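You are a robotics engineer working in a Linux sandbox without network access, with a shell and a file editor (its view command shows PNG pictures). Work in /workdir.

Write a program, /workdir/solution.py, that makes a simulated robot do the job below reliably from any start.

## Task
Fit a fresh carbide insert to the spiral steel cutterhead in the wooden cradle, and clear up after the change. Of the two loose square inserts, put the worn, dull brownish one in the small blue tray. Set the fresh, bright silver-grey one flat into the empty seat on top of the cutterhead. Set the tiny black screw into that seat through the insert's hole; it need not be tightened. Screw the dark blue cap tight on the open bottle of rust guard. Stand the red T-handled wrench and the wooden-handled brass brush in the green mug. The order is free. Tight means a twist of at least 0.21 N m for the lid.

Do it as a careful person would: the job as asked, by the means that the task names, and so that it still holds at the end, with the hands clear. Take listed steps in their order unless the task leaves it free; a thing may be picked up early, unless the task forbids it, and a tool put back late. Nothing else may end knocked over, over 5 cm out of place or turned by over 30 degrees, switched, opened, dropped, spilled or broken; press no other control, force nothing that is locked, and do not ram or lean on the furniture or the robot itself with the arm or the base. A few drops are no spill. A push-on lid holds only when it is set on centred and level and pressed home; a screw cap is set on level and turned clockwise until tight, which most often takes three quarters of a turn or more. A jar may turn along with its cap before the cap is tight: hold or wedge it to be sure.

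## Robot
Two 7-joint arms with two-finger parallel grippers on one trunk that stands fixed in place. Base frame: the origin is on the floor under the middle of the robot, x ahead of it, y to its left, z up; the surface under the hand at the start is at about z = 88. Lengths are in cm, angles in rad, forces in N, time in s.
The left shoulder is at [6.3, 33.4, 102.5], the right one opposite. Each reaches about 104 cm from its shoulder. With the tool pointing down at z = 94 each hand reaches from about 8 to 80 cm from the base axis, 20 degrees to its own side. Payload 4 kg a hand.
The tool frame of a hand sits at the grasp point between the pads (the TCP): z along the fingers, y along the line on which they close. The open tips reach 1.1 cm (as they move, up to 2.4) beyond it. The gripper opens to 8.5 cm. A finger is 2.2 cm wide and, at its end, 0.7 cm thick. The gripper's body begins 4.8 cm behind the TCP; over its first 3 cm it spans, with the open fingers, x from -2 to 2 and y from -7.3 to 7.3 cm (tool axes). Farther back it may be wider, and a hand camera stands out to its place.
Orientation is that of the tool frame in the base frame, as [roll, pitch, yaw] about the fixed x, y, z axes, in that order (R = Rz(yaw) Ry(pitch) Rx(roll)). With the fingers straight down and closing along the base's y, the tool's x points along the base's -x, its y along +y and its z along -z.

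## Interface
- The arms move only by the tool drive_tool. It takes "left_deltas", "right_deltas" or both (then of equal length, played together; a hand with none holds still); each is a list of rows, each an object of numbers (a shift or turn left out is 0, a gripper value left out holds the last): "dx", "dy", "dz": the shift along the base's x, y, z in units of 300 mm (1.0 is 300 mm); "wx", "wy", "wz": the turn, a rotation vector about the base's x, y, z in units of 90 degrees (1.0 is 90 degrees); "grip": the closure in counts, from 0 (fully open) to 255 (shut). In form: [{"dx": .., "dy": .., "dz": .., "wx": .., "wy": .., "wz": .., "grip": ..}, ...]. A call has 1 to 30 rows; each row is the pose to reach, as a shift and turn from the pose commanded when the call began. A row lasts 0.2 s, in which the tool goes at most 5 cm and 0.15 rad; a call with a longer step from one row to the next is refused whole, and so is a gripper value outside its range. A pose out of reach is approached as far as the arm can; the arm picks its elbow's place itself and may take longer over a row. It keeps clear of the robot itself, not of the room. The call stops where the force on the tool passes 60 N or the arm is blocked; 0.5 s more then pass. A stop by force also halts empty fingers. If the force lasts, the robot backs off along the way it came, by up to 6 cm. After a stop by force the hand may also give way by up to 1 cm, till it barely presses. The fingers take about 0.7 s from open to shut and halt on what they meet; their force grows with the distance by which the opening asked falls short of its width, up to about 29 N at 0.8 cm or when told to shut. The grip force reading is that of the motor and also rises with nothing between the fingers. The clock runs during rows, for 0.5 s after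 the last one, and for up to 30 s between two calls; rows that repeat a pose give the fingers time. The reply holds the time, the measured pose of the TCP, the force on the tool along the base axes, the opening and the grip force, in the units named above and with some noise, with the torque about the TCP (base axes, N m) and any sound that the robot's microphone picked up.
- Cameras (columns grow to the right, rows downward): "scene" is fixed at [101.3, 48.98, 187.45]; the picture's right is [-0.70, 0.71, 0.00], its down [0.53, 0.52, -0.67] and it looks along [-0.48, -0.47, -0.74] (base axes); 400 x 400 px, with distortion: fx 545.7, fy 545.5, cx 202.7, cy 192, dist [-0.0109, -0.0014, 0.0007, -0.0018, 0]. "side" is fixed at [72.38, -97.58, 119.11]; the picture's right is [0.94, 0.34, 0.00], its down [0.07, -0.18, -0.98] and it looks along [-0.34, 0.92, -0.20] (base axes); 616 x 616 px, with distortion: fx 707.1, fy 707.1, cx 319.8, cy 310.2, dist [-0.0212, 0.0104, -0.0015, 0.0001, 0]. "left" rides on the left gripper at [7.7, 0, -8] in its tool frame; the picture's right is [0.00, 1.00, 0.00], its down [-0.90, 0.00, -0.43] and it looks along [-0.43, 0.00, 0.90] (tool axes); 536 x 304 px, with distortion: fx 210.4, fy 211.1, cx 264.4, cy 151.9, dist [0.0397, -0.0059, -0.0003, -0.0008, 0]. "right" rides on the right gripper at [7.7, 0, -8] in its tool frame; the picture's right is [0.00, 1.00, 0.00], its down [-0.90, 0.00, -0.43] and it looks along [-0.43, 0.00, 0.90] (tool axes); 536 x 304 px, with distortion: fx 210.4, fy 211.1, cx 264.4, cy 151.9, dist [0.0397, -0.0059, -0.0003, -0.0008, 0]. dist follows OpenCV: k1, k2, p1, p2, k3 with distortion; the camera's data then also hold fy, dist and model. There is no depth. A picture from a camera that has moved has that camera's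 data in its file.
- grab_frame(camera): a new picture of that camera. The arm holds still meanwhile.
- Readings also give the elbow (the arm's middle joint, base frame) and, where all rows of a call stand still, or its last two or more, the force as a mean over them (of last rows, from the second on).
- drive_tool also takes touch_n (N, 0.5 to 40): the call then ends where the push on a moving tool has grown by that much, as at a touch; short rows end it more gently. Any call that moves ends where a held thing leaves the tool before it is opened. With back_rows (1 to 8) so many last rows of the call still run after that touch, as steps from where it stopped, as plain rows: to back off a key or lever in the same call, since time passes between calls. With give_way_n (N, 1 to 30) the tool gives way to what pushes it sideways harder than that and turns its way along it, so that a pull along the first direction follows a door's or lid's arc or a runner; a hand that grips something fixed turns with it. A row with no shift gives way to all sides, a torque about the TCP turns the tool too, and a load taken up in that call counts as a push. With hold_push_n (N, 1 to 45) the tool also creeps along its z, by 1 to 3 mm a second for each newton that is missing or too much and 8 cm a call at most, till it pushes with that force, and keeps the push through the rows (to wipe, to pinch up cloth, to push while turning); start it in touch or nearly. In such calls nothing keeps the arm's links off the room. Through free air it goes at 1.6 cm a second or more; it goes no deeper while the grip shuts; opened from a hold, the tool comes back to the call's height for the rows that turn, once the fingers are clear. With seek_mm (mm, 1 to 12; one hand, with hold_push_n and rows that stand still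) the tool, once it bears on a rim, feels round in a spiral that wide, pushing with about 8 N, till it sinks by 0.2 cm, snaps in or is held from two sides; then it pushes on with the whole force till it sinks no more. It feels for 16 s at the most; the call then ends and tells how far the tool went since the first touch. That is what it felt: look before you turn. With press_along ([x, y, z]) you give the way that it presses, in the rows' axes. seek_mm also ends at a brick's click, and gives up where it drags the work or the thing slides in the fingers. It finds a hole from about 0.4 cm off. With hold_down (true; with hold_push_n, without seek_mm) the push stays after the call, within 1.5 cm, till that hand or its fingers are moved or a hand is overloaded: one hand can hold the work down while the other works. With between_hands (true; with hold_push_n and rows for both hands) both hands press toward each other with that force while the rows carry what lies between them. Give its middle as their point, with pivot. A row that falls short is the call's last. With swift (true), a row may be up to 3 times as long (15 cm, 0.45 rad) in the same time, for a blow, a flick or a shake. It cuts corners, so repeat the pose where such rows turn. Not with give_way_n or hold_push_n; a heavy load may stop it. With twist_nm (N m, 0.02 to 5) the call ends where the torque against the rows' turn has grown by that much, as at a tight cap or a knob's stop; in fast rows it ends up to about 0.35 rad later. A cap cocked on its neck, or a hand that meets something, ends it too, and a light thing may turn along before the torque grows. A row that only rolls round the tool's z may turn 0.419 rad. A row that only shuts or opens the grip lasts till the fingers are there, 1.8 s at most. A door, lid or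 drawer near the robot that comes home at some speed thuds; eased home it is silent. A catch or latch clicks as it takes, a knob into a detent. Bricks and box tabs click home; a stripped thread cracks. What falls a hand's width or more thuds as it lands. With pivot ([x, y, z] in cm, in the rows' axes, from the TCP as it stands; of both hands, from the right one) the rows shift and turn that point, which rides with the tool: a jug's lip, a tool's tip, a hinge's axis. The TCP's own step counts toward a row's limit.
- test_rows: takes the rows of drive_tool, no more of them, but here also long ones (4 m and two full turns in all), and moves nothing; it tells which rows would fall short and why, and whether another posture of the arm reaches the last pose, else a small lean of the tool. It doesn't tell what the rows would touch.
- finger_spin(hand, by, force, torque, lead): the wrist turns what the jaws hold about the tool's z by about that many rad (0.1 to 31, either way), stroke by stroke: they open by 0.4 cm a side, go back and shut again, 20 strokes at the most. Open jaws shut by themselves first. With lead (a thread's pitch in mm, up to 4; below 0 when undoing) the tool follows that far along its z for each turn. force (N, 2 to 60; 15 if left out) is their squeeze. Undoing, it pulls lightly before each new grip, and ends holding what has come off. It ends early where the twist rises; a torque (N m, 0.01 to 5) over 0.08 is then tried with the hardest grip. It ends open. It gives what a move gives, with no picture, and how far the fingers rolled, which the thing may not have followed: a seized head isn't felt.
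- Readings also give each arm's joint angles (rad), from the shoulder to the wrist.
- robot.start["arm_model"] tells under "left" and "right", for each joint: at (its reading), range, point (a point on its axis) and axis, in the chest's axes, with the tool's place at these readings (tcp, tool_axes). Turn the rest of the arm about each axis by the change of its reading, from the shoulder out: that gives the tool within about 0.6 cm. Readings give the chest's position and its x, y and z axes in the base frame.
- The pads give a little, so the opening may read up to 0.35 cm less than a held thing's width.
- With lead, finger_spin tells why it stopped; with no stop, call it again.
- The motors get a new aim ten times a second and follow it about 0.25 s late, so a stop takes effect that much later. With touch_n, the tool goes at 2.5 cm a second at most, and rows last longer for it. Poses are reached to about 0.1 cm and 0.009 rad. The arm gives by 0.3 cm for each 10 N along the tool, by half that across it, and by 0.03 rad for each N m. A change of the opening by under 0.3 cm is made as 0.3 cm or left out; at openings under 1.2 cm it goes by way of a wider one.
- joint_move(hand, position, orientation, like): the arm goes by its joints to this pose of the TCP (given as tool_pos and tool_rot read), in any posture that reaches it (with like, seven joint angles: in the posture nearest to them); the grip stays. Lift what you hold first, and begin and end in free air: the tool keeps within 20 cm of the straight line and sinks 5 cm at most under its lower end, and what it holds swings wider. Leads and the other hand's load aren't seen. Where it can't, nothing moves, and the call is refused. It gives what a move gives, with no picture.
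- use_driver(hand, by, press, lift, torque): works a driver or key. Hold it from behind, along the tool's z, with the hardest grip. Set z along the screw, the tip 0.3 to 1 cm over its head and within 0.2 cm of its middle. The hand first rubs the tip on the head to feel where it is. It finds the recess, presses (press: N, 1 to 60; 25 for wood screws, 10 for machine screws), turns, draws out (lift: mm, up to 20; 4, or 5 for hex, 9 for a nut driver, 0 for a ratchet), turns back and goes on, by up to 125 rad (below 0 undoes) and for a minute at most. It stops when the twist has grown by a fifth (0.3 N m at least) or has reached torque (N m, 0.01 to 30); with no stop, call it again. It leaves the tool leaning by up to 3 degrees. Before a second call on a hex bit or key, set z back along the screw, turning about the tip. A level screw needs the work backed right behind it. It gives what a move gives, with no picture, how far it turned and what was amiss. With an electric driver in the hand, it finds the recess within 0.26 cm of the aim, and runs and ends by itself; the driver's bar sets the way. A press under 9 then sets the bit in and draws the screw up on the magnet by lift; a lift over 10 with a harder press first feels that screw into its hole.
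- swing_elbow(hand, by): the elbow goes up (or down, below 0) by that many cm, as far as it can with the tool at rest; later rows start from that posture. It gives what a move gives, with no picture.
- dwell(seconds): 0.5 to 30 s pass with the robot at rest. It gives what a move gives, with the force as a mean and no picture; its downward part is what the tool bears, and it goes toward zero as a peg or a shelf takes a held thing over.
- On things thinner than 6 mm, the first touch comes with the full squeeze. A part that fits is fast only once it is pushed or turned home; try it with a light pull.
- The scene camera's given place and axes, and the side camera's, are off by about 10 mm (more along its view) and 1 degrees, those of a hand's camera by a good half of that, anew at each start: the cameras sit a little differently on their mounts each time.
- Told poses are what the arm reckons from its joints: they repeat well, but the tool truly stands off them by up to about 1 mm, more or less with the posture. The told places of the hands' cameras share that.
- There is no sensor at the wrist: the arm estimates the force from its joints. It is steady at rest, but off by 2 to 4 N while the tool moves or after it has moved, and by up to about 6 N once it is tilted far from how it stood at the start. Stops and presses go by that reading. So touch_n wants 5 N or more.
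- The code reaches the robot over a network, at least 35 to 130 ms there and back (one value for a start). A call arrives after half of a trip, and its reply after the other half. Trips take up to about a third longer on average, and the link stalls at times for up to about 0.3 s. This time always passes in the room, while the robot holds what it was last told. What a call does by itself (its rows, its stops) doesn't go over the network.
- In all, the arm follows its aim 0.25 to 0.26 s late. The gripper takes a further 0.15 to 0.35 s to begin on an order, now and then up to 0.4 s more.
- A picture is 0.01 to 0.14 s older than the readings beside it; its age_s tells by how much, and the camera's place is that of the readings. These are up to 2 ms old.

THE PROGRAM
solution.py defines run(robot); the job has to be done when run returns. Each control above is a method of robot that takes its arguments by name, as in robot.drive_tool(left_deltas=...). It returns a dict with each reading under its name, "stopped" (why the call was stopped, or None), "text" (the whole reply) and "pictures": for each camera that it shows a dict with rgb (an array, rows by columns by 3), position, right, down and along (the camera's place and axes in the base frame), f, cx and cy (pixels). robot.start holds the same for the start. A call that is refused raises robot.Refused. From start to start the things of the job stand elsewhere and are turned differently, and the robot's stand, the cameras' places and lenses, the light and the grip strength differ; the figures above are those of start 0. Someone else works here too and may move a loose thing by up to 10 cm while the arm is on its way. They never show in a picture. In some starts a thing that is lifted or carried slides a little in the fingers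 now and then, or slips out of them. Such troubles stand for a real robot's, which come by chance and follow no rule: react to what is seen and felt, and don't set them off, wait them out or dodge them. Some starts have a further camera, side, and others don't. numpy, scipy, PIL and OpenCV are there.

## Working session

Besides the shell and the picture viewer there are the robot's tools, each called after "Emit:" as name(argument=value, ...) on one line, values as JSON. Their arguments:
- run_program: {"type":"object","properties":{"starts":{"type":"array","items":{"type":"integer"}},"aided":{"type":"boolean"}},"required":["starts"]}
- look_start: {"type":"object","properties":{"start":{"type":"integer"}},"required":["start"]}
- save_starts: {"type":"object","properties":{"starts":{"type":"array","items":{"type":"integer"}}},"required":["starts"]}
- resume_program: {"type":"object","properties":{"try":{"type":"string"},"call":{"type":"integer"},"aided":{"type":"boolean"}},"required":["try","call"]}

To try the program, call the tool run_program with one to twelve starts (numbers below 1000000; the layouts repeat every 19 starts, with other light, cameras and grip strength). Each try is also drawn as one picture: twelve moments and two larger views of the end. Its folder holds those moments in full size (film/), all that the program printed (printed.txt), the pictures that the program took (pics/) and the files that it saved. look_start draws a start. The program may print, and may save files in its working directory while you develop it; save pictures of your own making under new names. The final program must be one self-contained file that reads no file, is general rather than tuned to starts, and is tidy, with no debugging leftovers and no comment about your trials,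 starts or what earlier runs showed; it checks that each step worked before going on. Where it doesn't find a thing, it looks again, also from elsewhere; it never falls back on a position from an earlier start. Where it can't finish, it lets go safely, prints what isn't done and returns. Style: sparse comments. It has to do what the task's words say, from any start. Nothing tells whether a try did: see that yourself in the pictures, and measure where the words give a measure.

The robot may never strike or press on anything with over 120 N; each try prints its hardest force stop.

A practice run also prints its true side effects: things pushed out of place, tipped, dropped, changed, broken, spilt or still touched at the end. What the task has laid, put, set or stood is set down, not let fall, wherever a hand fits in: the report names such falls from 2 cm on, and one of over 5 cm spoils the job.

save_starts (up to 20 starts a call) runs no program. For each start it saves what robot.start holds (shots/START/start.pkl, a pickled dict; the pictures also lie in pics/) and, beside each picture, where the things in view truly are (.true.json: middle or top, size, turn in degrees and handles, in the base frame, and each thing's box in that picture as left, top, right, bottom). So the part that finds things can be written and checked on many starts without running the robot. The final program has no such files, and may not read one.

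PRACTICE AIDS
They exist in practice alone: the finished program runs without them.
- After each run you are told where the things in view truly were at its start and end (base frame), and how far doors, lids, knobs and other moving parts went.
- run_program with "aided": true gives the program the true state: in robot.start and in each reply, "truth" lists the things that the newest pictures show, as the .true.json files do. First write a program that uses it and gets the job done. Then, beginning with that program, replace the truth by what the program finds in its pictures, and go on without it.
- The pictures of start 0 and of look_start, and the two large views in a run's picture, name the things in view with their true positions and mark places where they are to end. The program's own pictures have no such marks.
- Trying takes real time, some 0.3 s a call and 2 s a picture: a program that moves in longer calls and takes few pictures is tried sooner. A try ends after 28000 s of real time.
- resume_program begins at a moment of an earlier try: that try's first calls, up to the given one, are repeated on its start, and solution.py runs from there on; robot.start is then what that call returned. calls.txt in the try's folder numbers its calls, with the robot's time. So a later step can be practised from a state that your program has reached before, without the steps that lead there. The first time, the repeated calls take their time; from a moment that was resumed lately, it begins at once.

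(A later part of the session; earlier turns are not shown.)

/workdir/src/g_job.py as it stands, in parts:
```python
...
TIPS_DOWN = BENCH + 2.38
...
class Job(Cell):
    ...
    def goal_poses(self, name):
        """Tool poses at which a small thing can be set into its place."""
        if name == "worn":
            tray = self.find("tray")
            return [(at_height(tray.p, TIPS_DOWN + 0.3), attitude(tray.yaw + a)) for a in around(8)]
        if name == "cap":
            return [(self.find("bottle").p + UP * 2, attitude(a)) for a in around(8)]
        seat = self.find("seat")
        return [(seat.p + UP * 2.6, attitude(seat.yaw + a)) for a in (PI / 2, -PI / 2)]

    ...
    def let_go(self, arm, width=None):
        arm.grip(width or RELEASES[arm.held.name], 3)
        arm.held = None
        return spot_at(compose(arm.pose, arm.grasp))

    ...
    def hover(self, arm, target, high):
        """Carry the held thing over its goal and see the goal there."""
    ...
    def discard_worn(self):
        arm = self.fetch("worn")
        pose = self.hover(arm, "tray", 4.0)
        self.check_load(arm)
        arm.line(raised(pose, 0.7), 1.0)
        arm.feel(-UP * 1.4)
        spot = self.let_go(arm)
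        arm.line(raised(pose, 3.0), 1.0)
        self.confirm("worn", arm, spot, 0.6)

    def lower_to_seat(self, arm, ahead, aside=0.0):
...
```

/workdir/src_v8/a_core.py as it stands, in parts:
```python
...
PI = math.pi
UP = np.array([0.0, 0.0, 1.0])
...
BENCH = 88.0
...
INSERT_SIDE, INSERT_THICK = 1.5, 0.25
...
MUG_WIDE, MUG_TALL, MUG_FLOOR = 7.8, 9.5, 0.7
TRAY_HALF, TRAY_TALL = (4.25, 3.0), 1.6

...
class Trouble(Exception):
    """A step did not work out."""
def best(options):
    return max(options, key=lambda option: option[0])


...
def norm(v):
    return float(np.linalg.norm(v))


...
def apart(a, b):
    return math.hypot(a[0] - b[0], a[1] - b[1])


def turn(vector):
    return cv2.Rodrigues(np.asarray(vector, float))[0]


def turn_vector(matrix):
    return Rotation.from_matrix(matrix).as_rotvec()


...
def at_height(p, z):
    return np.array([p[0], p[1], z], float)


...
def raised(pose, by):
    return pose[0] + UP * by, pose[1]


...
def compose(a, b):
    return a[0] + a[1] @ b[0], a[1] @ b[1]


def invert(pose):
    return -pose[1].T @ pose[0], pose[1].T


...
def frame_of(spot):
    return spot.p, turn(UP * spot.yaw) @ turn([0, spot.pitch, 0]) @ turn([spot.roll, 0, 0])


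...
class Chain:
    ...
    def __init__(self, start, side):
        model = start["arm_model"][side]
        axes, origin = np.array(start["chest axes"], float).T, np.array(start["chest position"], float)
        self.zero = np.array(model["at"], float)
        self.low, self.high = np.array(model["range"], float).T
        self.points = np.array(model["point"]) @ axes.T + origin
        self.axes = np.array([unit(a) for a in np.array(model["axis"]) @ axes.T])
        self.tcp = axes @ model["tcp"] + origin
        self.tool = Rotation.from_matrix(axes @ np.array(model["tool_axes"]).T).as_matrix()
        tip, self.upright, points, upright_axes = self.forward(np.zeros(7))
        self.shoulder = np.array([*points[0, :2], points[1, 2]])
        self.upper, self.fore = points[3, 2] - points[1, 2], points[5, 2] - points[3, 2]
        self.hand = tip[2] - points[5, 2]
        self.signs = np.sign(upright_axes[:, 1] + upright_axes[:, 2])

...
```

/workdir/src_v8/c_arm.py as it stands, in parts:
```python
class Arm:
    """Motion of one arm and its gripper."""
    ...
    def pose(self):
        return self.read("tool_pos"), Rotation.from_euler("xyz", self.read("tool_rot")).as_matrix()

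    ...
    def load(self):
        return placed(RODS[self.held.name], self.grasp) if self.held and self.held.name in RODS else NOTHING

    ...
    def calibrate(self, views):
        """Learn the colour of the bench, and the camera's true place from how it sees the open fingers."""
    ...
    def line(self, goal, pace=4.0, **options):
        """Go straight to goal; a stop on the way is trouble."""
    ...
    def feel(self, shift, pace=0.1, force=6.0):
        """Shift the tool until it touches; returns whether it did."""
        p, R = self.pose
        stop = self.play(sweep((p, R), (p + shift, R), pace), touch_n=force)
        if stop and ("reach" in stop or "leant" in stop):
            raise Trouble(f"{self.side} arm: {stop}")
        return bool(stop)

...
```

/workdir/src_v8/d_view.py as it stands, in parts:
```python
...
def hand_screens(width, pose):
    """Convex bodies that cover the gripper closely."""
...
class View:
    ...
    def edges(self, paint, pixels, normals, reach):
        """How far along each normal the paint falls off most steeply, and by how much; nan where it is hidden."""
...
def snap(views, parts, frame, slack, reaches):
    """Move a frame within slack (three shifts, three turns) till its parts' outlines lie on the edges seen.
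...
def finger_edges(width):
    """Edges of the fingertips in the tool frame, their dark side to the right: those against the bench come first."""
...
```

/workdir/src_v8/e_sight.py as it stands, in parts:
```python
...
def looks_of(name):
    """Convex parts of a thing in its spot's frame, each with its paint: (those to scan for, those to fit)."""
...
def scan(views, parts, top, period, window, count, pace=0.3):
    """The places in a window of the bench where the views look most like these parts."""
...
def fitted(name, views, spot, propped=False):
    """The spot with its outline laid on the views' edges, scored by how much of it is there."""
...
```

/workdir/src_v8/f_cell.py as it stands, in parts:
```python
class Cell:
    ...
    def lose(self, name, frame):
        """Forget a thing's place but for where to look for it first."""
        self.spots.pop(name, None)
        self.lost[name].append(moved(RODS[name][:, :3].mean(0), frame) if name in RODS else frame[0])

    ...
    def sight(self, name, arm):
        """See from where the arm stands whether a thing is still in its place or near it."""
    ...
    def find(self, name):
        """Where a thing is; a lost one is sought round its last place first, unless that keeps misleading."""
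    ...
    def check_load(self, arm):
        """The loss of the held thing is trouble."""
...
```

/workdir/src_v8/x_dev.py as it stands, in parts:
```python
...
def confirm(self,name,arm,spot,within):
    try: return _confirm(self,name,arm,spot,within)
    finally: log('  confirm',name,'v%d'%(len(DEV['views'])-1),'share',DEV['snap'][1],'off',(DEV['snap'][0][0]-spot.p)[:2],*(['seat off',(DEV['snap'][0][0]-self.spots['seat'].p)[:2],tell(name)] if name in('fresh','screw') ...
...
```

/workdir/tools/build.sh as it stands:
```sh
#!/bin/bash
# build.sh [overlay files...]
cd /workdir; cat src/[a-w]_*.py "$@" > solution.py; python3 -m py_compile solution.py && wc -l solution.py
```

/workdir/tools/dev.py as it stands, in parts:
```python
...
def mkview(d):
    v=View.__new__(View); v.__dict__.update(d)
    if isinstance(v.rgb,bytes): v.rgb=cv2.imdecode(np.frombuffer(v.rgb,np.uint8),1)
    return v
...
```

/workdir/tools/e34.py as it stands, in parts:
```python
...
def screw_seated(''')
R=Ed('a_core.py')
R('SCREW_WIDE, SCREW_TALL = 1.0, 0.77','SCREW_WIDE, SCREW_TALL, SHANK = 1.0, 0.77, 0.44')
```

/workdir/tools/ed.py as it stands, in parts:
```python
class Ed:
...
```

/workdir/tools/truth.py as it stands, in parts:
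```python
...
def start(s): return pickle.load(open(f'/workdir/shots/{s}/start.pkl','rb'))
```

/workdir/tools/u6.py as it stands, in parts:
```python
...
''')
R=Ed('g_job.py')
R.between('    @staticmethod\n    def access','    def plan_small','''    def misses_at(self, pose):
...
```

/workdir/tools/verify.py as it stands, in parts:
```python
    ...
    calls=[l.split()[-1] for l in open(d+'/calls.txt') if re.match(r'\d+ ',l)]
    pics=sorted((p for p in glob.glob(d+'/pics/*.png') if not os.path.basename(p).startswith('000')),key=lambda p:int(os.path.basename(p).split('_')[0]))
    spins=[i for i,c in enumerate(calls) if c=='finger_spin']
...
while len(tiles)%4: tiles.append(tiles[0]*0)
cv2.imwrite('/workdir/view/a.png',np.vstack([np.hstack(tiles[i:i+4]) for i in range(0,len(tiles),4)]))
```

Emit:
run_program(starts=[1015,1016], aided=true)

```text
start 1015: the program ran to its end; ended at 223 s after 87 calls; force stops 0; side effects: none; picture: runs/068_start1015/film.png
truly, at the start (base frame, cm): worn carbide insert middle [26.6, -34.0, 88.1], turned 68.0 degrees; insert tray middle [67.3, -27.3, 88.8], turned -40.0 degrees; carbide insert middle [40.8, -31.0, 88.1], turned 167.0 degrees; top insert seat top [47.9, 7.0, 95.2], turned -108.0 degrees; insert screw middle [37.0, -9.1, 88.4], turned 65.0 degrees; rust guard bottle middle [28.9, -11.7, 96.1], turned -124.0 degrees; star wrench middle [77.7, -3.2, 88.9], turned -69.0 degrees; mug top [25.3, 2.0, 88.7], turned 80.0 degrees; brass brush middle [56.1, 6.9, 88.9], turned -87.0 degrees; helical cutterhead middle [47.9, 8.0, 92.3], turned -90.0 degrees; mug middle [25.6, 3.8, 92.7], turned 80.0 degrees; walnut panel middle [50.9, -39.0, 88.9], turned -90.0 degrees; cutterhead cradle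 middle [47.9, 7.0, 90.3], turned -90.0 degrees; polishing block middle [48.4, -26.0, 89.6], turned -5.0 degrees; lid middle [25.0, -25.0, 88.8], turned -90.0 degrees; sanding block middle [48.4, -55.0, 89.5], turned -5.0 degrees
truly, at the end (base frame, cm): worn carbide insert middle [62.7, -23.7, 88.5], turned -81.0 degrees; insert tray middle [62.7, -23.7, 88.8], turned -36.0 degrees; carbide insert middle [40.8, -31.0, 88.1], turned 167.0 degrees; top insert seat top [47.9, 7.0, 95.2], turned -108.0 degrees; insert screw middle [37.0, -9.1, 88.4], turned 65.0 degrees; rust guard bottle middle [28.8, -11.8, 96.1], turned -124.0 degrees; star wrench middle [77.7, -3.2, 88.9], turned -69.0 degrees; brass brush middle [56.1, 6.9, 88.9], turned -87.0 degrees; polishing block middle [48.4, -26.0, 89.6], turned -5.0 degrees; bench dog middle [64.2, -4.1, 89.1], turned 5.0 degrees; walnut panel middle [50.9, -39.0, 88.9], turned -90.0 degrees; helical cutterhead middle [47.9, 8.0, 92.3], turned -90.0 degrees; cutterhead cradle middle [47.9, 7.0, 90.3], turned -90.0 degrees; sanding block middle [48.4, -55.0, 89.5], turned -5.0 degrees; bench dog middle [63.4, 11.9, 89.1], turned -10.0 degrees; pine board middle [36.5, 74.0, 89.4], turned -90.0 degrees
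all done

start 1016: the program ran to its end; ended at 201 s after 94 calls; force stops 0; side effects: none; picture: runs/068_start1016/film.png
truly, at the start (base frame, cm): worn carbide insert middle [25.4, -27.8, 88.1], turned 76.0 degrees; insert tray middle [43.6, -7.6, 88.8], turned 96.0 degrees; carbide insert middle [51.4, -9.6, 88.1], turned -1.0 degrees; top insert seat top [52.9, 7.0, 95.2], turned -108.0 degrees; insert screw middle [36.2, -16.3, 88.4], turned -99.0 degrees; rust guard bottle middle [26.1, -34.7, 96.1], turned 32.0 degrees; star wrench middle [70.7, -24.1, 88.9], turned 44.0 degrees; mug top [39.3, 27.3, 88.7], turned 123.0 degrees; brass brush middle [61.1, 6.9, 88.9], turned -87.0 degrees; helical cutterhead middle [52.9, 8.0, 92.3], turned -90.0 degrees; cutterhead cradle middle [52.9, 7.0, 90.3], turned -90.0 degrees; lid middle [30.0, -25.0, 88.8], turned -90.0 degrees; mug middle [38.3, 28.8, 92.7], turned 123.0 degrees; bench dog middle [68.4, 11.9, 89.1], turned -10.0 degrees; bench dog middle [69.2, -4.1, 89.1], turned 5.0 degrees; polishing block middle [53.4, -26.0, 89.6], turned -5.0 degrees
truly, at the end (base frame, cm): worn carbide insert middle [25.4, -27.8, 88.1], turned 76.0 degrees; insert tray middle [43.6, -7.6, 88.8], turned 96.0 degrees; carbide insert middle [51.4, -9.6, 88.1], turned -1.0 degrees; top insert seat top [52.9, 7.0, 95.2], turned -108.0 degrees; insert screw middle [36.2, -16.3, 88.4], turned -99.0 degrees; rust guard bottle middle [26.1, -34.7, 96.1], turned 32.0 degrees; star wrench middle [70.7, -24.1, 88.9], turned 44.0 degrees; mug top [39.3, 27.3, 88.7], turned 123.0 degrees; brass brush middle [61.1, 6.9, 88.9], turned -87.0 degrees; helical cutterhead middle [52.9, 8.0, 92.3],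 turned -90.0 degrees; cutterhead cradle middle [52.9, 7.0, 90.3], turned -90.0 degrees; bench dog middle [69.2, -4.1, 89.1], turned 5.0 degrees; polishing block middle [53.4, -26.0, 89.6], turned -5.0 degrees; bench dog middle [68.4, 11.9, 89.1], turned -10.0 degrees; lid middle [30.0, -25.0, 88.8], turned -90.0 degrees; walnut panel middle [55.9, -39.0, 88.9], turned -90.0 degrees
all done
```

```bash
cd /workdir && awk '/== step worn/,0' runs/068_start1015/log.txt | cut -c1-150; echo; grep -E "calib|locate" runs/068_start1016/log.txt | head -24 | cut -c1-130; paste <(sed -n 74,90p runs/067_start1015/calls.txt) <(sed -n 74,90p runs/068_start1015/calls.txt)
```

```text
== step worn #64 t 182.9
  sight worn v19 score 0.94 at [ 26.6 -34. ] yaw 68 err [-0.02 -0.03] 0
  sight worn v20 score 0.78 at [ 26.6 -34. ] yaw 68 err [-0.03 -0.02] 0
  plan worn right 0.72 True [ 26.6 -34.   90.4] yaw 68 lean 0 cpu 0.2
   # 73 drive_tool 199.9 ['stopped in row 9 (right hand): touch']
  feel True right #73 t 199.9 [ 26.54 -34.03  90.39] F [-1.9  0.8  0.1] open 2.32 0.1
    squeeze 1.42 1.47 8.6 90.43
  squeezed right #75 t 203.4 [ 26.62 -34.03  90.43] F [-3.1  0.9  5.1] open 1.47 8.6
  load worn v21 share 0.93 [-0.04  0.    2.18] pitch 0.0 err [-0.09 -0.03  0.01] tilt 0 open 1.47 8.6
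  took right #77 t 205.4 [ 26.55 -34.03  93.2 ] F [-2.1 -0.8 -1.2] open 1.47 8.6
   !! moved insert tray [67.3, -27.3, 88.8] -> [64.2, -25.0, 88.8] yaw -40.0 -38.0 tilt 0
   !! moved insert tray [64.2, -25.0, 88.8] -> [62.7, -23.7, 88.8] yaw -38.0 -36.0 tilt 0
  locate tray 1 score 0.98 at [ 62.7 -23.7] yaw -36 err [ 0.01 -0.  ] -0 cpu 0.05
  sight tray v22 score 0.98 at [ 62.7 -23.7] yaw -36 err [ 0.01 -0.  ] -0
  sight tray v23 score 0.96 at [ 62.7 -23.7] yaw -36 err [ 0.02 -0.04] -0
   # 84 drive_tool 220.3 ['stopped in row 12 (right hand): touch']
  feel True right #84 t 220.3 [ 62.72 -23.75  90.78] F [-0.4  1.5  0.4] open 1.47 9.2
  confirm worn v24 share 1.0 off [ 0.03 -0.  ]
   result worn {'centre': [62.7, -23.7, 88.5], 'yaw': -81.0, 'tilt': 0, 'foot_top_z': [88.4, 88.6]}
end # 87 t 223.2 cpu 24.69 views 25

  calibrated left 0.31 wood [5.17 0.28 0.02]
  calibrated right 1.0 wood [5.3  0.41 0.02]
  locate cap 12 score 0.85 at [ 30.2 -25.1] yaw 0 err [ 0.18 -0.05] 0 cpu 1.13
  locate bottle 12 score 0.81 at [ 26.  -34.7] yaw 0 err [-0.13 -0.03] -0 cpu 1.78
  locate tray 12 score 0.61 at [43.6 -7.6] yaw -84 err [ 0.04 -0.02] 0 cpu 0.83
  locate mug 12 NONE true {'centre': [38.3, 28.8, 92.7], 'yaw': 123.0, 'tilt': 0, 'foot_top_z': [88.0, 97.5]} cpu 1.41
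  locate seat 12 NONE true {'yaw': -108.0} cpu 4.06
  locate wrench 12 score 0.85 at [ 66.5 -19.7  89. ] ypr [-46.   0.   0.] err [0.03 0.09 0.02] 0 tilt 1 z [87.8, 90.0] cpu 1.93
  locate brush 12 NONE true {'centre': [61.1, 6.9, 88.9], 'yaw': -87.0, 'tilt': 90, 'foot_top_z': [88.0, 89.8]} cpu 6.4
  locate worn 12 score 0.57 at [ 25.6 -27.8] yaw 81 err [ 0.21 -0.04] 5 cpu 1.47
  locate fresh 12 score 0.55 at [51.1 -8.7] yaw 1 err [-0.28  0.9 ] 2 BIG cpu 1.41
  locate screw 12 score 0.62 at [ 36.3 -16.3] yaw 0 err [ 0.08 -0.04] -0 cpu 1.4
  locate mug 12 NONE true {'centre': [38.3, 28.8, 92.7], 'yaw': 123.0, 'tilt': 0, 'foot_top_z': [88.0, 97.5]} cpu 1.62
  locate seat 12 NONE true {'yaw': -108.0} cpu 4.29
  locate brush 12 NONE true {'centre': [61.1, 6.9, 88.9], 'yaw': -87.0, 'tilt': 90, 'foot_top_z': [88.0, 89.8]} cpu 6.87
  locate mug 12 NONE true {'centre': [38.3, 28.8, 92.7], 'yaw': 123.0, 'tilt': 0, 'foot_top_z': [88.0, 97.5]} cpu 1.81
  locate seat 12 NONE true {'yaw': -108.0} cpu 4.39
  locate brush 12 NONE true {'centre': [61.1, 6.9, 88.9], 'yaw': -87.0, 'tilt': 90, 'foot_top_z': [88.0, 89.8]} cpu 7.18
74 207.5 s drive_tool	74 201.7 s drive_tool
75 209.1 s drive_tool	75 203.4 s drive_tool
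76 211.0 s drive_tool	76 205.4 s drive_tool
77 211.1 s grab_frame	77 205.5 s grab_frame
78 217.8 s drive_tool	78 212.1 s drive_tool
79 218.7 s drive_tool	79 212.9 s drive_tool
80 218.8 s grab_frame	80 212.9 s grab_frame
81 224.3 s drive_tool	81 215.6 s drive_tool
82 224.3 s grab_frame	82 215.7 s grab_frame
83 227.0 s drive_tool	83 217.3 s drive_tool
84 229.4 s swing_elbow	84 220.3 s drive_tool
85 229.5 s grab_frame	85 221.8 s drive_tool
86 234.3 s drive_tool	86 223.2 s drive_tool
87 234.4 s grab_frame	87 223.3 s grab_frame
88 236.5 s drive_tool	
89 236.6 s grab_frame	
90 238.2 s drive_tool	
```

```bash
cd /workdir && sed -n 90,98p runs/067_start1015/calls.txt | tr '\n' ';'; python3 - <<'EOF'
import cv2,glob,os,numpy as np,json,re
d='runs/067_start1015'
calls=[l.split() for l in open(d+'/calls.txt') if re.match(r'\d+ ',l)]
pics=sorted((p for p in glob.glob(d+'/pics/*.png') if not os.path.basename(p).startswith('000')),key=lambda p:int(os.path.basename(p).split('_')[0]))
grabs=[c for c in calls if c[-1]=='grab_frame']
t=[]
for c,p in zip(grabs,pics):
    if 79<=int(c[0])<=96:
        j=json.load(open(p[:-4]+'.json')); print(c,p,np.round(j['position'],1))
        i=cv2.imread(p); cv2.putText(i,c[0]+' '+c[1],(5,15),0,0.6,(0,255,255),1); t.append(i)
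t=t[:5]
f=cv2.imread(glob.glob(d+'/film/*218s.png')[0]); print(f.shape)
t.append(cv2.resize(f[150:302,90:358],(536,304),interpolation=cv2.INTER_CUBIC))
while len(t)%3: t.append(t[0]*0)
cv2.imwrite('view/a.png',np.vstack([np.hstack(t[i:i+3]) for i in range(0,len(t),3)]))
EOF
```

```text
90 238.2 s drive_tool;91 241.4 s drive_tool;92 243.0 s drive_tool;93 244.3 s drive_tool;94 244.4 s grab_frame;95 252.1 s drive_tool;96 253.7 s drive_tool;97 254.5 s drive_tool;98 261.3 s drive_tool;['80', '218.8', 's', 'grab_frame'] runs/067_start1015/pics/100_right.png [ 62.4 -33.2 102.6]
['82', '224.3', 's', 'grab_frame'] runs/067_start1015/pics/102_left.png [ 59.8 -14.8 115.9]
['85', '229.5', 's', 'grab_frame'] runs/067_start1015/pics/106_left.png [ 67.   -7.2 106.6]
['87', '234.4', 's', 'grab_frame'] runs/067_start1015/pics/108_left.png [ 54.   -4.9 111.9]
['89', '236.6', 's', 'grab_frame'] runs/067_start1015/pics/110_right.png [ 63.7 -40.5 102.6]
['94', '244.4', 's', 'grab_frame'] runs/067_start1015/pics/116_right.png [ 63.8 -40.4 101.6]
(400, 640, 3)
```

View /workdir/view/a.png

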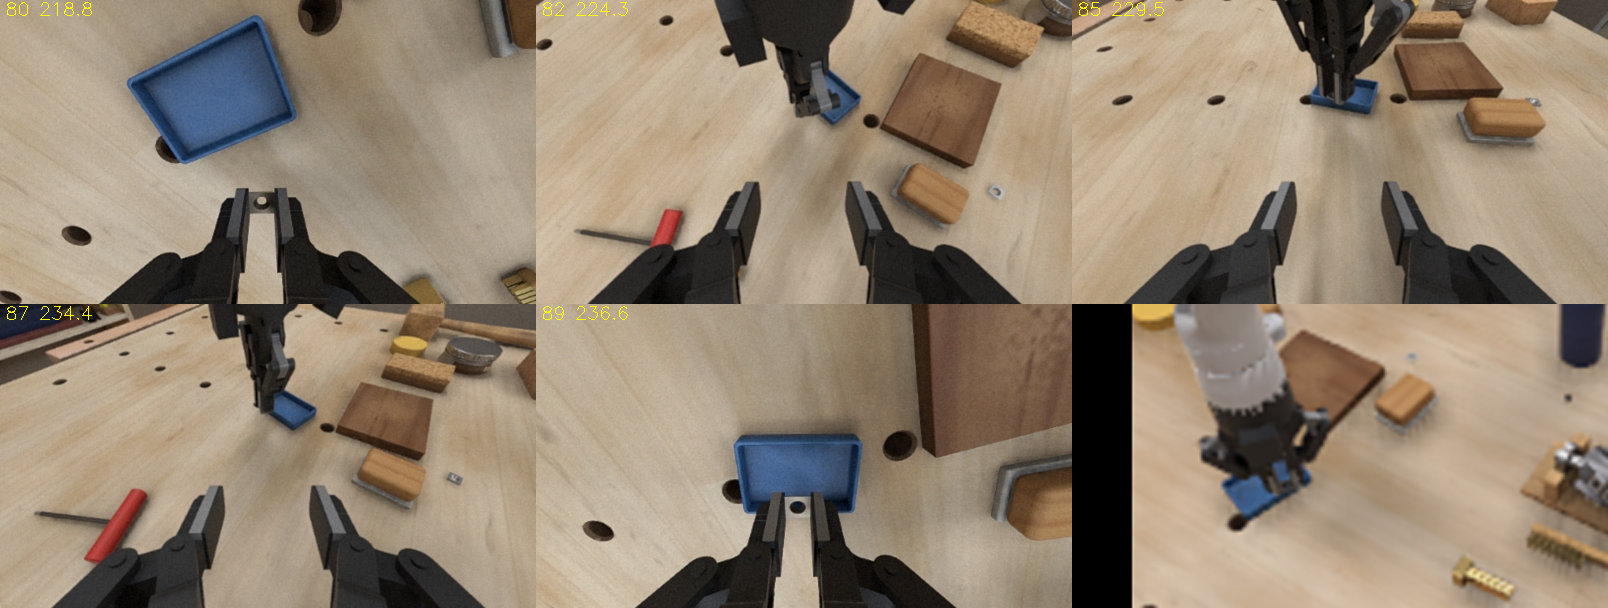

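```bash
cd /workdir/tools && cat > v1.py <<'EOF'
from dev import *
import json
V,T=load('068_start1015')
def cam(p):
    j=json.load(open(p[:-4]+'.json')); return np.array(j['position']),Rotation.from_matrix(np.array([j['right'],j['down'],j['along']]).T).as_matrix()
pics=sorted((p for p in glob.glob('/workdir/runs/068_start1015/pics/*.png') if not os.path.basename(p).startswith('000')),key=lambda p:int(os.path.basename(p).split('_')[0]))
v=V[22]; told=cam(pics[22]); fix=compose(invert(told),(v.position,v.axes)); tool=compose(invert(told),v.tool)
for n in ('100','110','116'):
    p=f'/workdir/runs/067_start1015/pics/{n}_right.png'
    u=copy(v); [vars(u).pop(k,None) for k in('paints','free')]
    u.rgb=cv2.imread(p)[:,:,::-1].copy(); u.position,u.axes=compose(cam(p),fix); u.tool=compose(cam(p),tool); u.screens=hand_screens(1.47,u.tool)
    print(n,'tool',u.tool[0])
    for g in scan([u],looks_of('tray')[0],BENCH+TRAY_TALL,PI,((67.3,-27.3),(12,12)),2):
        f=fitted('tray',[u],g); (p2,R),sh=snap([u],looks_of('tray')[1],frame_of(f),(2,2,2,0.1,0.1,0.2),(16,12,8,5,3,2,1.5))
        print('  guess',g.p,round(math.degrees(g.yaw)),round(g.score,2),'fit',f.p,round(math.degrees(f.yaw)),round(f.score,2),'free',p2,np.degrees(Rotation.from_matrix(R).as_euler('xyz')).round(),round(sh,2))
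EOF
PYTHONPATH=.:$PYTHONPATH python3 v1.py; cd ..; grep -h "moved \(insert tray\|mug\|rust\)" runs/0[56]*/log.txt | awk '{print}' | grep tray | head -20 | cut -c1-120
```

```text
100 tool [ 67.356 -27.27   94.625]
  guess [ 66.063 -33.037  89.6  ] 162 0.65 fit [ 65.968 -33.107  89.6  ] 163 0.65 free [ 65.973 -33.089  89.853] [ -2.  -1. 163.] 1.0
  guess [ 67.563 -33.637  89.6  ] 162 0.5 fit [ 66.731 -33.34   89.6  ] 163 0.51 free [ 65.973 -33.089  89.853] [ -2.  -1. 163.] 1.0
110 tool [ 66.024 -33.146  94.668]
  guess [ 65.763 -33.337  89.6  ] 162 0.66 fit [ 66.039 -33.054  89.6  ] 163 0.84 free [ 66.023 -33.086  89.723] [  2.   0. 163.] 0.87
  guess [ 67.263 -34.237  89.6  ] 0 0.52 fit [ 66.225 -33.645  89.6  ] -6 0.27 free [ 66.022 -33.087  89.723] [ -1.  -0. -17.] 0.88
116 tool [ 66.042 -33.032  93.636]
  guess [ 65.763 -33.337  89.6  ] 162 0.51 fit [ 66.072 -33.035  89.6  ] 163 0.79 free [ 66.068 -33.056  89.687] [  3.   0. 163.] 0.89
  guess [ 67.863 -33.037  89.6  ] 66 0.42 fit [ 67.686 -32.227  89.6  ] 73 0.62 free [ 66.572 -32.822  91.922] [-0.  0. 73.] 0.69
   !! moved insert tray [43.5, -13.9, 88.8] -> [44.2, -8.3, 88.8] yaw -86.0 -87.0 tilt 0
   !! moved insert tray [36.6, -14.5, 88.8] -> [31.9, -17.4, 88.8] yaw -20.0 -17.0 tilt 0
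   !! moved insert tray [31.9, -17.4, 88.8] -> [30.6, -18.3, 88.8] yaw -17.0 -16.0 tilt 0
   !! moved insert tray [50.5, -13.9, 88.8] -> [44.4, -13.7, 88.8] yaw -169.0 -169.0 tilt 0
   !! moved insert tray [44.3, -13.7, 88.8] -> [41.5, -13.6, 88.8] yaw -169.0 -169.0 tilt 0
   !! moved insert tray [43.6, -12.1, 88.8] -> [48.1, -13.0, 88.8] yaw 94.0 96.0 tilt 0
   !! moved insert tray [48.1, -13.0, 88.8] -> [51.4, -13.7, 88.8] yaw 96.0 97.0 tilt 0
   !! moved insert tray [67.3, -27.3, 88.8] -> [64.2, -25.0, 88.8] yaw -40.0 -38.0 tilt 0
   !! moved insert tray [64.2, -25.0, 88.8] -> [62.7, -23.7, 88.8] yaw -38.0 -36.0 tilt 0
```

```bash
cd /workdir && cat > solution.py <<'EOF'
def show(r):
    for t in r.get("truth") or []:
        if t["name"] == "insert tray" and "centre" in t:
            print(r.get("time_s"), t["centre"], t["yaw"], t["tilt"], t["foot_top_z"])


def run(robot):
    print(robot.start["right_tool_pos"], robot.start["right_ft_force"])
    show(robot.start)
    for _ in range(2):
        robot.dwell(seconds=1)
        show(robot.grab_frame(camera="right"))
EOF
```

```text
(no output)
```

Emit:
resume_program(try="runs/067_start1015", call=80, aided=true)

```text
start 1015: the program ran to its end; ended at 222 s after 4 calls; force stops 0; side effects: worn insert is still touched; picture: runs/069_start1015/film.png
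truly, at the start (base frame, cm): worn carbide insert middle [26.6, -34.0, 88.1], turned 68.0 degrees; insert tray middle [67.3, -27.3, 88.8], turned -40.0 degrees; carbide insert middle [40.8, -31.0, 88.1], turned 167.0 degrees; top insert seat top [47.9, 7.0, 95.2], turned -108.0 degrees; insert screw middle [37.0, -9.1, 88.4], turned 65.0 degrees; rust guard bottle middle [28.9, -11.7, 96.1], turned -124.0 degrees; star wrench middle [77.7, -3.2, 88.9], turned -69.0 degrees; mug top [25.3, 2.0, 88.7], turned 80.0 degrees; brass brush middle [56.1, 6.9, 88.9], turned -87.0 degrees; helical cutterhead middle [47.9, 8.0, 92.3], turned -90.0 degrees; mug middle [25.6, 3.8, 92.7], turned 80.0 degrees; walnut panel middle [50.9, -39.0, 88.9], turned -90.0 degrees; cutterhead cradle middle [47.9, 7.0, 90.3], turned -90.0 degrees; polishing block middle [48.4, -26.0, 89.6], turned -5.0 degrees; lid middle [25.0, -25.0, 88.8], turned -90.0 degrees; sanding block middle [48.4, -55.0, 89.5], turned -5.0 degrees
truly, at the end (base frame, cm): worn carbide insert middle [67.3, -27.2, 92.4], turned -130.0 degrees; insert tray middle [66.0, -33.0, 88.8], turned -17.0 degrees; carbide insert middle [40.8, -31.0, 88.1], turned 167.0 degrees; top insert seat top [47.9, 7.0, 95.2], turned -108.0 degrees; insert screw middle [37.0, -9.1, 88.4], turned 65.0 degrees; rust guard bottle middle [28.8, -11.8, 96.1], turned -124.0 degrees; star wrench middle [77.7, -3.2, 88.9], turned -69.0 degrees; mug top [25.3, 2.0, 88.7], turned 80.0 degrees; brass brush middle [56.1, 6.9, 88.9], turned -87.0 degrees; polishing block middle [48.4, -26.0, 89.6], turned -5.0 degrees; walnut panel middle [50.9, -39.0, 88.9], turned -90.0 degrees; bench dog middle [64.2, -4.1, 89.1], turned 5.0 degrees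; sanding block middle [48.4, -55.0, 89.5], turned -5.0 degrees; pine board middle [36.5, 74.0, 89.4], turned -90.0 degrees; bench dog middle [63.4, 11.9, 89.1], turned -10.0 degrees; helical cutterhead middle [47.9, 8.0, 92.3], turned -90.0 degrees
[67.32, -27.28, 94.64] [-0.2, 1.9, -0.4]
218.8 [66.0, -33.0, 88.8] -17.0 0 [88.0, 89.6]
None [66.0, -33.0, 88.8] -17.0 0 [88.0, 89.6]
None [66.0, -33.0, 88.8] -17.0 0 [88.0, 89.6]
```

Emit:
resume_program(try="runs/067_start1015", call=94, aided=true)

```text
start 1015: the program ran to its end; ended at 248 s after 4 calls; force stops 0; side effects: insert tray was pushed out of place; picture: runs/070_start1015/film.png
truly, at the start (base frame, cm): worn carbide insert middle [26.6, -34.0, 88.1], turned 68.0 degrees; insert tray middle [67.3, -27.3, 88.8], turned -40.0 degrees; carbide insert middle [40.8, -31.0, 88.1], turned 167.0 degrees; top insert seat top [47.9, 7.0, 95.2], turned -108.0 degrees; insert screw middle [37.0, -9.1, 88.4], turned 65.0 degrees; rust guard bottle middle [28.9, -11.7, 96.1], turned -124.0 degrees; star wrench middle [77.7, -3.2, 88.9], turned -69.0 degrees; mug top [25.3, 2.0, 88.7], turned 80.0 degrees; brass brush middle [56.1, 6.9, 88.9], turned -87.0 degrees; helical cutterhead middle [47.9, 8.0, 92.3], turned -90.0 degrees; mug middle [25.6, 3.8, 92.7], turned 80.0 degrees; walnut panel middle [50.9, -39.0, 88.9], turned -90.0 degrees; cutterhead cradle middle [47.9, 7.0, 90.3], turned -90.0 degrees; polishing block middle [48.4, -26.0, 89.6], turned -5.0 degrees; lid middle [25.0, -25.0, 88.8], turned -90.0 degrees; sanding block middle [48.4, -55.0, 89.5], turned -5.0 degrees
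truly, at the end (base frame, cm): worn carbide insert middle [66.1, -33.0, 88.5], turned -107.0 degrees; insert tray middle [66.0, -33.0, 88.8], turned -17.0 degrees; carbide insert middle [40.8, -31.0, 88.1], turned 167.0 degrees; top insert seat top [47.9, 7.0, 95.2], turned -108.0 degrees; insert screw middle [37.0, -9.1, 88.4], turned 65.0 degrees; rust guard bottle middle [28.8, -11.8, 96.1], turned -124.0 degrees; star wrench middle [77.7, -3.2, 88.9], turned -69.0 degrees; brass brush middle [56.1, 6.9, 88.9], turned -87.0 degrees; bench dog middle [64.2, -4.1, 89.1], turned 5.0 degrees; walnut panel middle [50.9, -39.0, 88.9], turned -90.0 degrees; polishing block middle [48.4, -26.0, 89.6], turned -5.0 degrees; helical cutterhead middle [47.9, 8.0, 92.3], turned -90.0 degrees; cutterhead cradle middle [47.9, 7.0, 90.3], turned -90.0 degrees; bench dog middle [63.4, 11.9, 89.1], turned -10.0 degrees; lid middle [28.8, -11.8, 103.8], turned 0.0 degrees; sanding block middle [48.4, -55.0, 89.5], turned -5.0 degrees
[66.0, -33.03, 93.66] [-1.3, 2.1, -0.4]
244.4 [66.0, -33.0, 88.8] -17.0 0 [88.0, 89.6]
None [66.0, -33.0, 88.8] -17.0 0 [88.0, 89.6]
None [66.0, -33.0, 88.8] -17.0 0 [88.0, 89.6]
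```

Emit:
resume_program(try="runs/067_start1015", call=90, aided=true)

```text
start 1015: the program ran to its end; ended at 241 s after 4 calls; force stops 0; side effects: worn insert is still touched; picture: runs/071_start1015/film.png
truly, at the start (base frame, cm): worn carbide insert middle [26.6, -34.0, 88.1], turned 68.0 degrees; insert tray middle [67.3, -27.3, 88.8], turned -40.0 degrees; carbide insert middle [40.8, -31.0, 88.1], turned 167.0 degrees; top insert seat top [47.9, 7.0, 95.2], turned -108.0 degrees; insert screw middle [37.0, -9.1, 88.4], turned 65.0 degrees; rust guard bottle middle [28.9, -11.7, 96.1], turned -124.0 degrees; star wrench middle [77.7, -3.2, 88.9], turned -69.0 degrees; mug top [25.3, 2.0, 88.7], turned 80.0 degrees; brass brush middle [56.1, 6.9, 88.9], turned -87.0 degrees; helical cutterhead middle [47.9, 8.0, 92.3], turned -90.0 degrees; mug middle [25.6, 3.8, 92.7], turned 80.0 degrees; walnut panel middle [50.9, -39.0, 88.9], turned -90.0 degrees; cutterhead cradle middle [47.9, 7.0, 90.3], turned -90.0 degrees; polishing block middle [48.4, -26.0, 89.6], turned -5.0 degrees; lid middle [25.0, -25.0, 88.8], turned -90.0 degrees; sanding block middle [48.4, -55.0, 89.5], turned -5.0 degrees
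truly, at the end (base frame, cm): worn carbide insert middle [66.1, -33.0, 89.1], turned -107.0 degrees; insert tray middle [66.0, -33.0, 88.8], turned -17.0 degrees; carbide insert middle [40.8, -31.0, 88.1], turned 167.0 degrees; top insert seat top [47.9, 7.0, 95.2], turned -108.0 degrees; insert screw middle [37.0, -9.1, 88.4], turned 65.0 degrees; rust guard bottle middle [28.8, -11.8, 96.1], turned -124.0 degrees; star wrench middle [77.7, -3.2, 88.9], turned -69.0 degrees; brass brush middle [56.1, 6.9, 88.9], turned -87.0 degrees; bench dog middle [64.2, -4.1, 89.1], turned 5.0 degrees; walnut panel middle [50.9, -39.0, 88.9], turned -90.0 degrees; polishing block middle [48.4, -26.0, 89.6], turned -5.0 degrees; helical cutterhead middle [47.9, 8.0, 92.3], turned -90.0 degrees; cutterhead cradle middle [47.9, 7.0, 90.3], turned -90.0 degrees; bench dog middle [63.4, 11.9, 89.1], turned -10.0 degrees; lid middle [28.8, -11.8, 103.8], turned 0.0 degrees; sanding block middle [48.4, -55.0, 89.5], turned -5.0 degrees
[66.12, -33.04, 91.32] [-2.0, 0.0, 2.1]
238.2 [66.0, -33.0, 88.8] -17.0 0 [88.0, 89.6]
None [66.0, -33.0, 88.8] -17.0 0 [88.0, 89.6]
None [66.0, -33.0, 88.8] -17.0 0 [88.0, 89.6]
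```

Emit:
resume_program(try="runs/067_start1015", call=91, aided=true)

```text
start 1015: the program ran to its end; ended at 245 s after 4 calls; force stops 0; side effects: insert tray was pushed out of place; worn insert is still touched; insert tray is still touched; picture: runs/072_start1015/film.png
truly, at the start (base frame, cm): worn carbide insert middle [26.6, -34.0, 88.1], turned 68.0 degrees; insert tray middle [67.3, -27.3, 88.8], turned -40.0 degrees; carbide insert middle [40.8, -31.0, 88.1], turned 167.0 degrees; top insert seat top [47.9, 7.0, 95.2], turned -108.0 degrees; insert screw middle [37.0, -9.1, 88.4], turned 65.0 degrees; rust guard bottle middle [28.9, -11.7, 96.1], turned -124.0 degrees; star wrench middle [77.7, -3.2, 88.9], turned -69.0 degrees; mug top [25.3, 2.0, 88.7], turned 80.0 degrees; brass brush middle [56.1, 6.9, 88.9], turned -87.0 degrees; helical cutterhead middle [47.9, 8.0, 92.3], turned -90.0 degrees; mug middle [25.6, 3.8, 92.7], turned 80.0 degrees; walnut panel middle [50.9, -39.0, 88.9], turned -90.0 degrees; cutterhead cradle middle [47.9, 7.0, 90.3], turned -90.0 degrees; polishing block middle [48.4, -26.0, 89.6], turned -5.0 degrees; lid middle [25.0, -25.0, 88.8], turned -90.0 degrees; sanding block middle [48.4, -55.0, 89.5], turned -5.0 degrees
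truly, at the end (base frame, cm): worn carbide insert middle [66.1, -33.0, 88.5], turned -107.0 degrees; insert tray middle [66.1, -33.0, 88.8], turned -17.0 degrees; carbide insert middle [40.8, -31.0, 88.1], turned 167.0 degrees; top insert seat top [47.9, 7.0, 95.2], turned -108.0 degrees; insert screw middle [37.0, -9.1, 88.4], turned 65.0 degrees; rust guard bottle middle [28.8, -11.8, 96.1], turned -124.0 degrees; star wrench middle [77.7, -3.2, 88.9], turned -69.0 degrees; brass brush middle [56.1, 6.9, 88.9], turned -87.0 degrees; bench dog middle [64.2, -4.1, 89.1], turned 5.0 degrees; walnut panel middle [50.9, -39.0, 88.9], turned -90.0 degrees; polishing block middle [48.4, -26.0, 89.6], turned -5.0 degrees; helical cutterhead middle [47.9, 8.0, 92.3], turned -90.0 degrees; cutterhead cradle middle [47.9, 7.0, 90.3], turned -90.0 degrees; bench dog middle [63.4, 11.9, 89.1], turned -10.0 degrees; lid middle [28.8, -11.8, 103.8], turned 0.0 degrees; sanding block middle [48.4, -55.0, 89.5], turned -5.0 degrees
[66.13, -33.08, 90.77] [-2.6, 1.4, 1.5]
241.4 [66.1, -33.0, 88.8] -17.0 0 [88.0, 89.6]
None [66.1, -33.0, 88.8] -17.0 0 [88.0, 89.6]
None [66.1, -33.0, 88.8] -17.0 0 [88.0, 89.6]
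```

```bash
cd /workdir && tools/build.sh >/dev/null; cd tools && cat > v2.py <<'EOF'
from dev import *
import types
rng=np.random.default_rng(int(sys.argv[1])); scale=float(sys.argv[2]); N=int(sys.argv[3])
runs=[os.path.basename(d) for p in sys.argv[4:] for d in sorted(glob.glob(f'/workdir/runs/{p}*'))]
_snap=snap; last={}
bad=tot=0; T0=time.time(); errs=[]
for run in runs:
    raw,_=pickle.load(open(f'/workdir/runs/{run}/views.pkl','rb'))
    for side in ('left','right'):
        V=[mkview(d) for d in raw[:12] if d['side']==side]
        later=[d for d in raw[12:] if d['side']==side]
        nominal=compose(invert(V[0].tool),(V[0].position,V[0].axes))
        def cal(m):
            a=Arm.__new__(Arm); a.mount=m; a.wood=None
            try: a.calibrate(V)
            except Trouble: return None
            return a.mount
        ref=cal(nominal)
        if ref is None or norm(ref[0]-nominal[0])<1e-6: print(run,side,'FAILS at nominal'); continue
        errs.append(np.r_[ref[0]-nominal[0],np.degrees(turn_vector(ref[1]@nominal[1].T))])
        if later:
            old=compose(invert(later[0]['tool']),(later[0]['position'],later[0]['axes']))
            d,a=norm(old[0]-ref[0]),math.degrees(norm(turn_vector(old[1]@ref[1].T)))
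            if d>0.04 or a>0.15: print(run,side,'differs from old',round(d,2),round(a,2),errs[-1])
        for _ in range(N):
            m=ref[0]+rng.normal(0,scale*0.45,3),turn(rng.normal(0,scale*0.008,3))@ref[1]
            r=cal(m); tot+=1
            if r is None or norm(r[0]-ref[0])>0.12 or norm(turn_vector(r[1]@ref[1].T))>0.008:
                bad+=1
                if bad<8: print(' bad',run,side,m[0]-ref[0],None if r is None else (r[0]-ref[0],np.degrees(turn_vector(r[1]@ref[1].T))))
errs=np.array(errs); print('sigma',errs.std(0),'max',np.abs(errs).max(0)); print('bad',bad,'of',tot,'time',round(time.time()-T0))
EOF
PYTHONPATH=.:$PYTHONPATH python3 v2.py 0 1.3 5 061 062 065 068
```

```text
 bad 061_start130 left [-1.384  0.719  0.199] (array([-1.384,  0.719,  0.199]), array([0.253, 0.221, 0.228]))
 bad 061_start132 left [-0.223  1.493 -0.19 ] (array([-0.223,  1.493, -0.19 ]), array([-0.728,  0.12 , -0.023]))
 bad 061_start132 left [-0.486  1.372 -0.412] (array([-0.486,  1.372, -0.412]), array([-0.27 , -0.635, -0.206]))
 bad 061_start134 left [-0.804  1.169  0.554] (array([-0.804,  1.169,  0.554]), array([-0.226, -0.488, -0.577]))
 bad 061_start134 right [-0.842  1.239 -0.785] (array([-0.842,  1.239, -0.785]), array([ 0.548, -0.668,  0.686]))
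 bad 061_start135 left [-0.871  0.81   0.634] (array([-0.871,  0.81 ,  0.634]), array([-0.178,  1.256, -0.208]))
 bad 061_start135 right [-0.522  0.686 -0.049] (array([-0.522,  0.686, -0.049]), array([ 0.469, -0.773, -1.155]))
068_start1016 left FAILS at nominal
sigma [0.442 0.323 0.64  0.322 0.286 0.336] max [1.396 0.937 1.364 0.926 0.916 0.841]
bad 26 of 375 time 32
```

```bash
cd /workdir && grep -h calibrated runs/0[456]*/log.txt | awk '{print $3}' | sort -n | head -12 | tr '\n' ' '; grep -h calibrated runs/0[456]*/log.txt | wc -l; cd tools && PYTHONPATH=.:$PYTHONPATH python3 - <<'EOF'
from ed import Ed
R=Ed('c_arm.py')
R('''        shades = np.vstack([view.shades()[:190:3, 150:390:3].reshape(-1, 3) for view in views])
        self.wood = np.median(shades[shades[:, 0] > np.median(shades[:, 0]) - 0.15], 0)
        own = copy(views[0])
''','''        own = copy(views[0])
''')
R('''        edges = [("dark", edge) for edge in finger_edges(own.opening)]
        frame, _ = snap([own], edges[:6], (np.zeros(3), np.eye(3)), (1, 1, 1, 0, 0, 0), (24, 20, 16, 10, 6, 4))
        frame, share = snap([own], edges, frame, (3, 3, 3, 0.05, 0.05, 0.05), (3, 2, 1.5, 1.5, 1.5))
        if share > 0.7:
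            self.mount = compose(invert(frame), self.mount)
''','''        edges, fits = [("dark", edge) for edge in finger_edges(own.opening)], []
        for shift in product((0.0, -1.1, 1.1), repeat=3):
            frame, _ = snap([own], edges[:6], (np.array(shift), np.eye(3)), (1, 1, 1, 0, 0, 0), (24, 20, 16, 10, 6, 4))
            fits.append(snap([own], edges, frame, (3, 3, 3, 0.05, 0.05, 0.05), (3, 2, 1.5, 1.5, 1.5))[::-1])
        share, frame = best(fits)
        if share < 0.7:
            raise Trouble(f"the {self.side} camera does not make out its fingers")
        self.mount = compose(invert(frame), self.mount)
        shades = np.vstack([view.shades()[:190:3, 150:390:3].reshape(-1, 3) for view in views])
        self.wood = np.median(shades[shades[:, 0] > np.median(shades[:, 0]) - 0.15], 0)
''')
EOF
PYTHONPATH=.:$PYTHONPATH timeout 550 python3 v2.py 0 1.6 2 061 062 065 068
```

```text
0.31 0.98 0.98 0.98 0.98 0.98 0.98 0.98 0.98 0.98 0.98 0.99 276
068_start1016 left differs from old 1.38 0.43 [ 0.856 -0.962 -0.488 -0.269  0.175  0.286]
sigma [0.452 0.339 0.639 0.32  0.285 0.337] max [1.396 0.962 1.364 0.926 0.916 0.841]
bad 0 of 152 time 316
```

```bash
cd /workdir/tools && PYTHONPATH=.:$PYTHONPATH python3 - <<'EOF'
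from ed import Ed
R=Ed('a_core.py')
R('TRAY_HALF, TRAY_TALL = (4.25, 3.0), 1.6','TRAY_HALF, TRAY_TALL, TRAY_FLOOR = (4.25, 3.0), 1.6, 0.38')
R=Ed('g_job.py')
R('at_height(tray.p, TIPS_DOWN + 0.3)','at_height(tray.p, TIPS_DOWN + TRAY_FLOOR + 0.25)')
R('''        pose = self.hover(arm, "tray", 4.0)
        self.check_load(arm)
        arm.line(raised(pose, 0.7), 1.0)
        arm.feel(-UP * 1.4)
        spot = self.let_go(arm)
        arm.line(raised(pose, 3.0), 1.0)
        self.confirm("worn", arm, spot, 0.6)
''','''        pose = self.hover(arm, "tray", 3.7)
        self.check_load(arm)
        arm.line(raised(pose, 1.2), 1.0)
        arm.feel(pose[0] - arm.pose[0], 0.2)
        spot = self.let_go(arm)
        arm.line(raised(pose, 2.7), 1.0)
        spot = self.confirm("worn", arm, spot._replace(p=at_height(spot.p, BENCH + TRAY_FLOOR + INSERT_THICK)), 0.6)
        if apart(spot.p, (self.sight("tray", arm) or self.find("tray")).p) > 2.5:
            self.lose("worn", frame_of(spot))
            raise Trouble("the worn insert is not in the tray")
''')
EOF
cd /workdir; tools/build.sh src/x_dev.py; awk 'length>120{print FILENAME": "FNR}' src/[a-w]_*.py
```

```text
2013 solution.py
```

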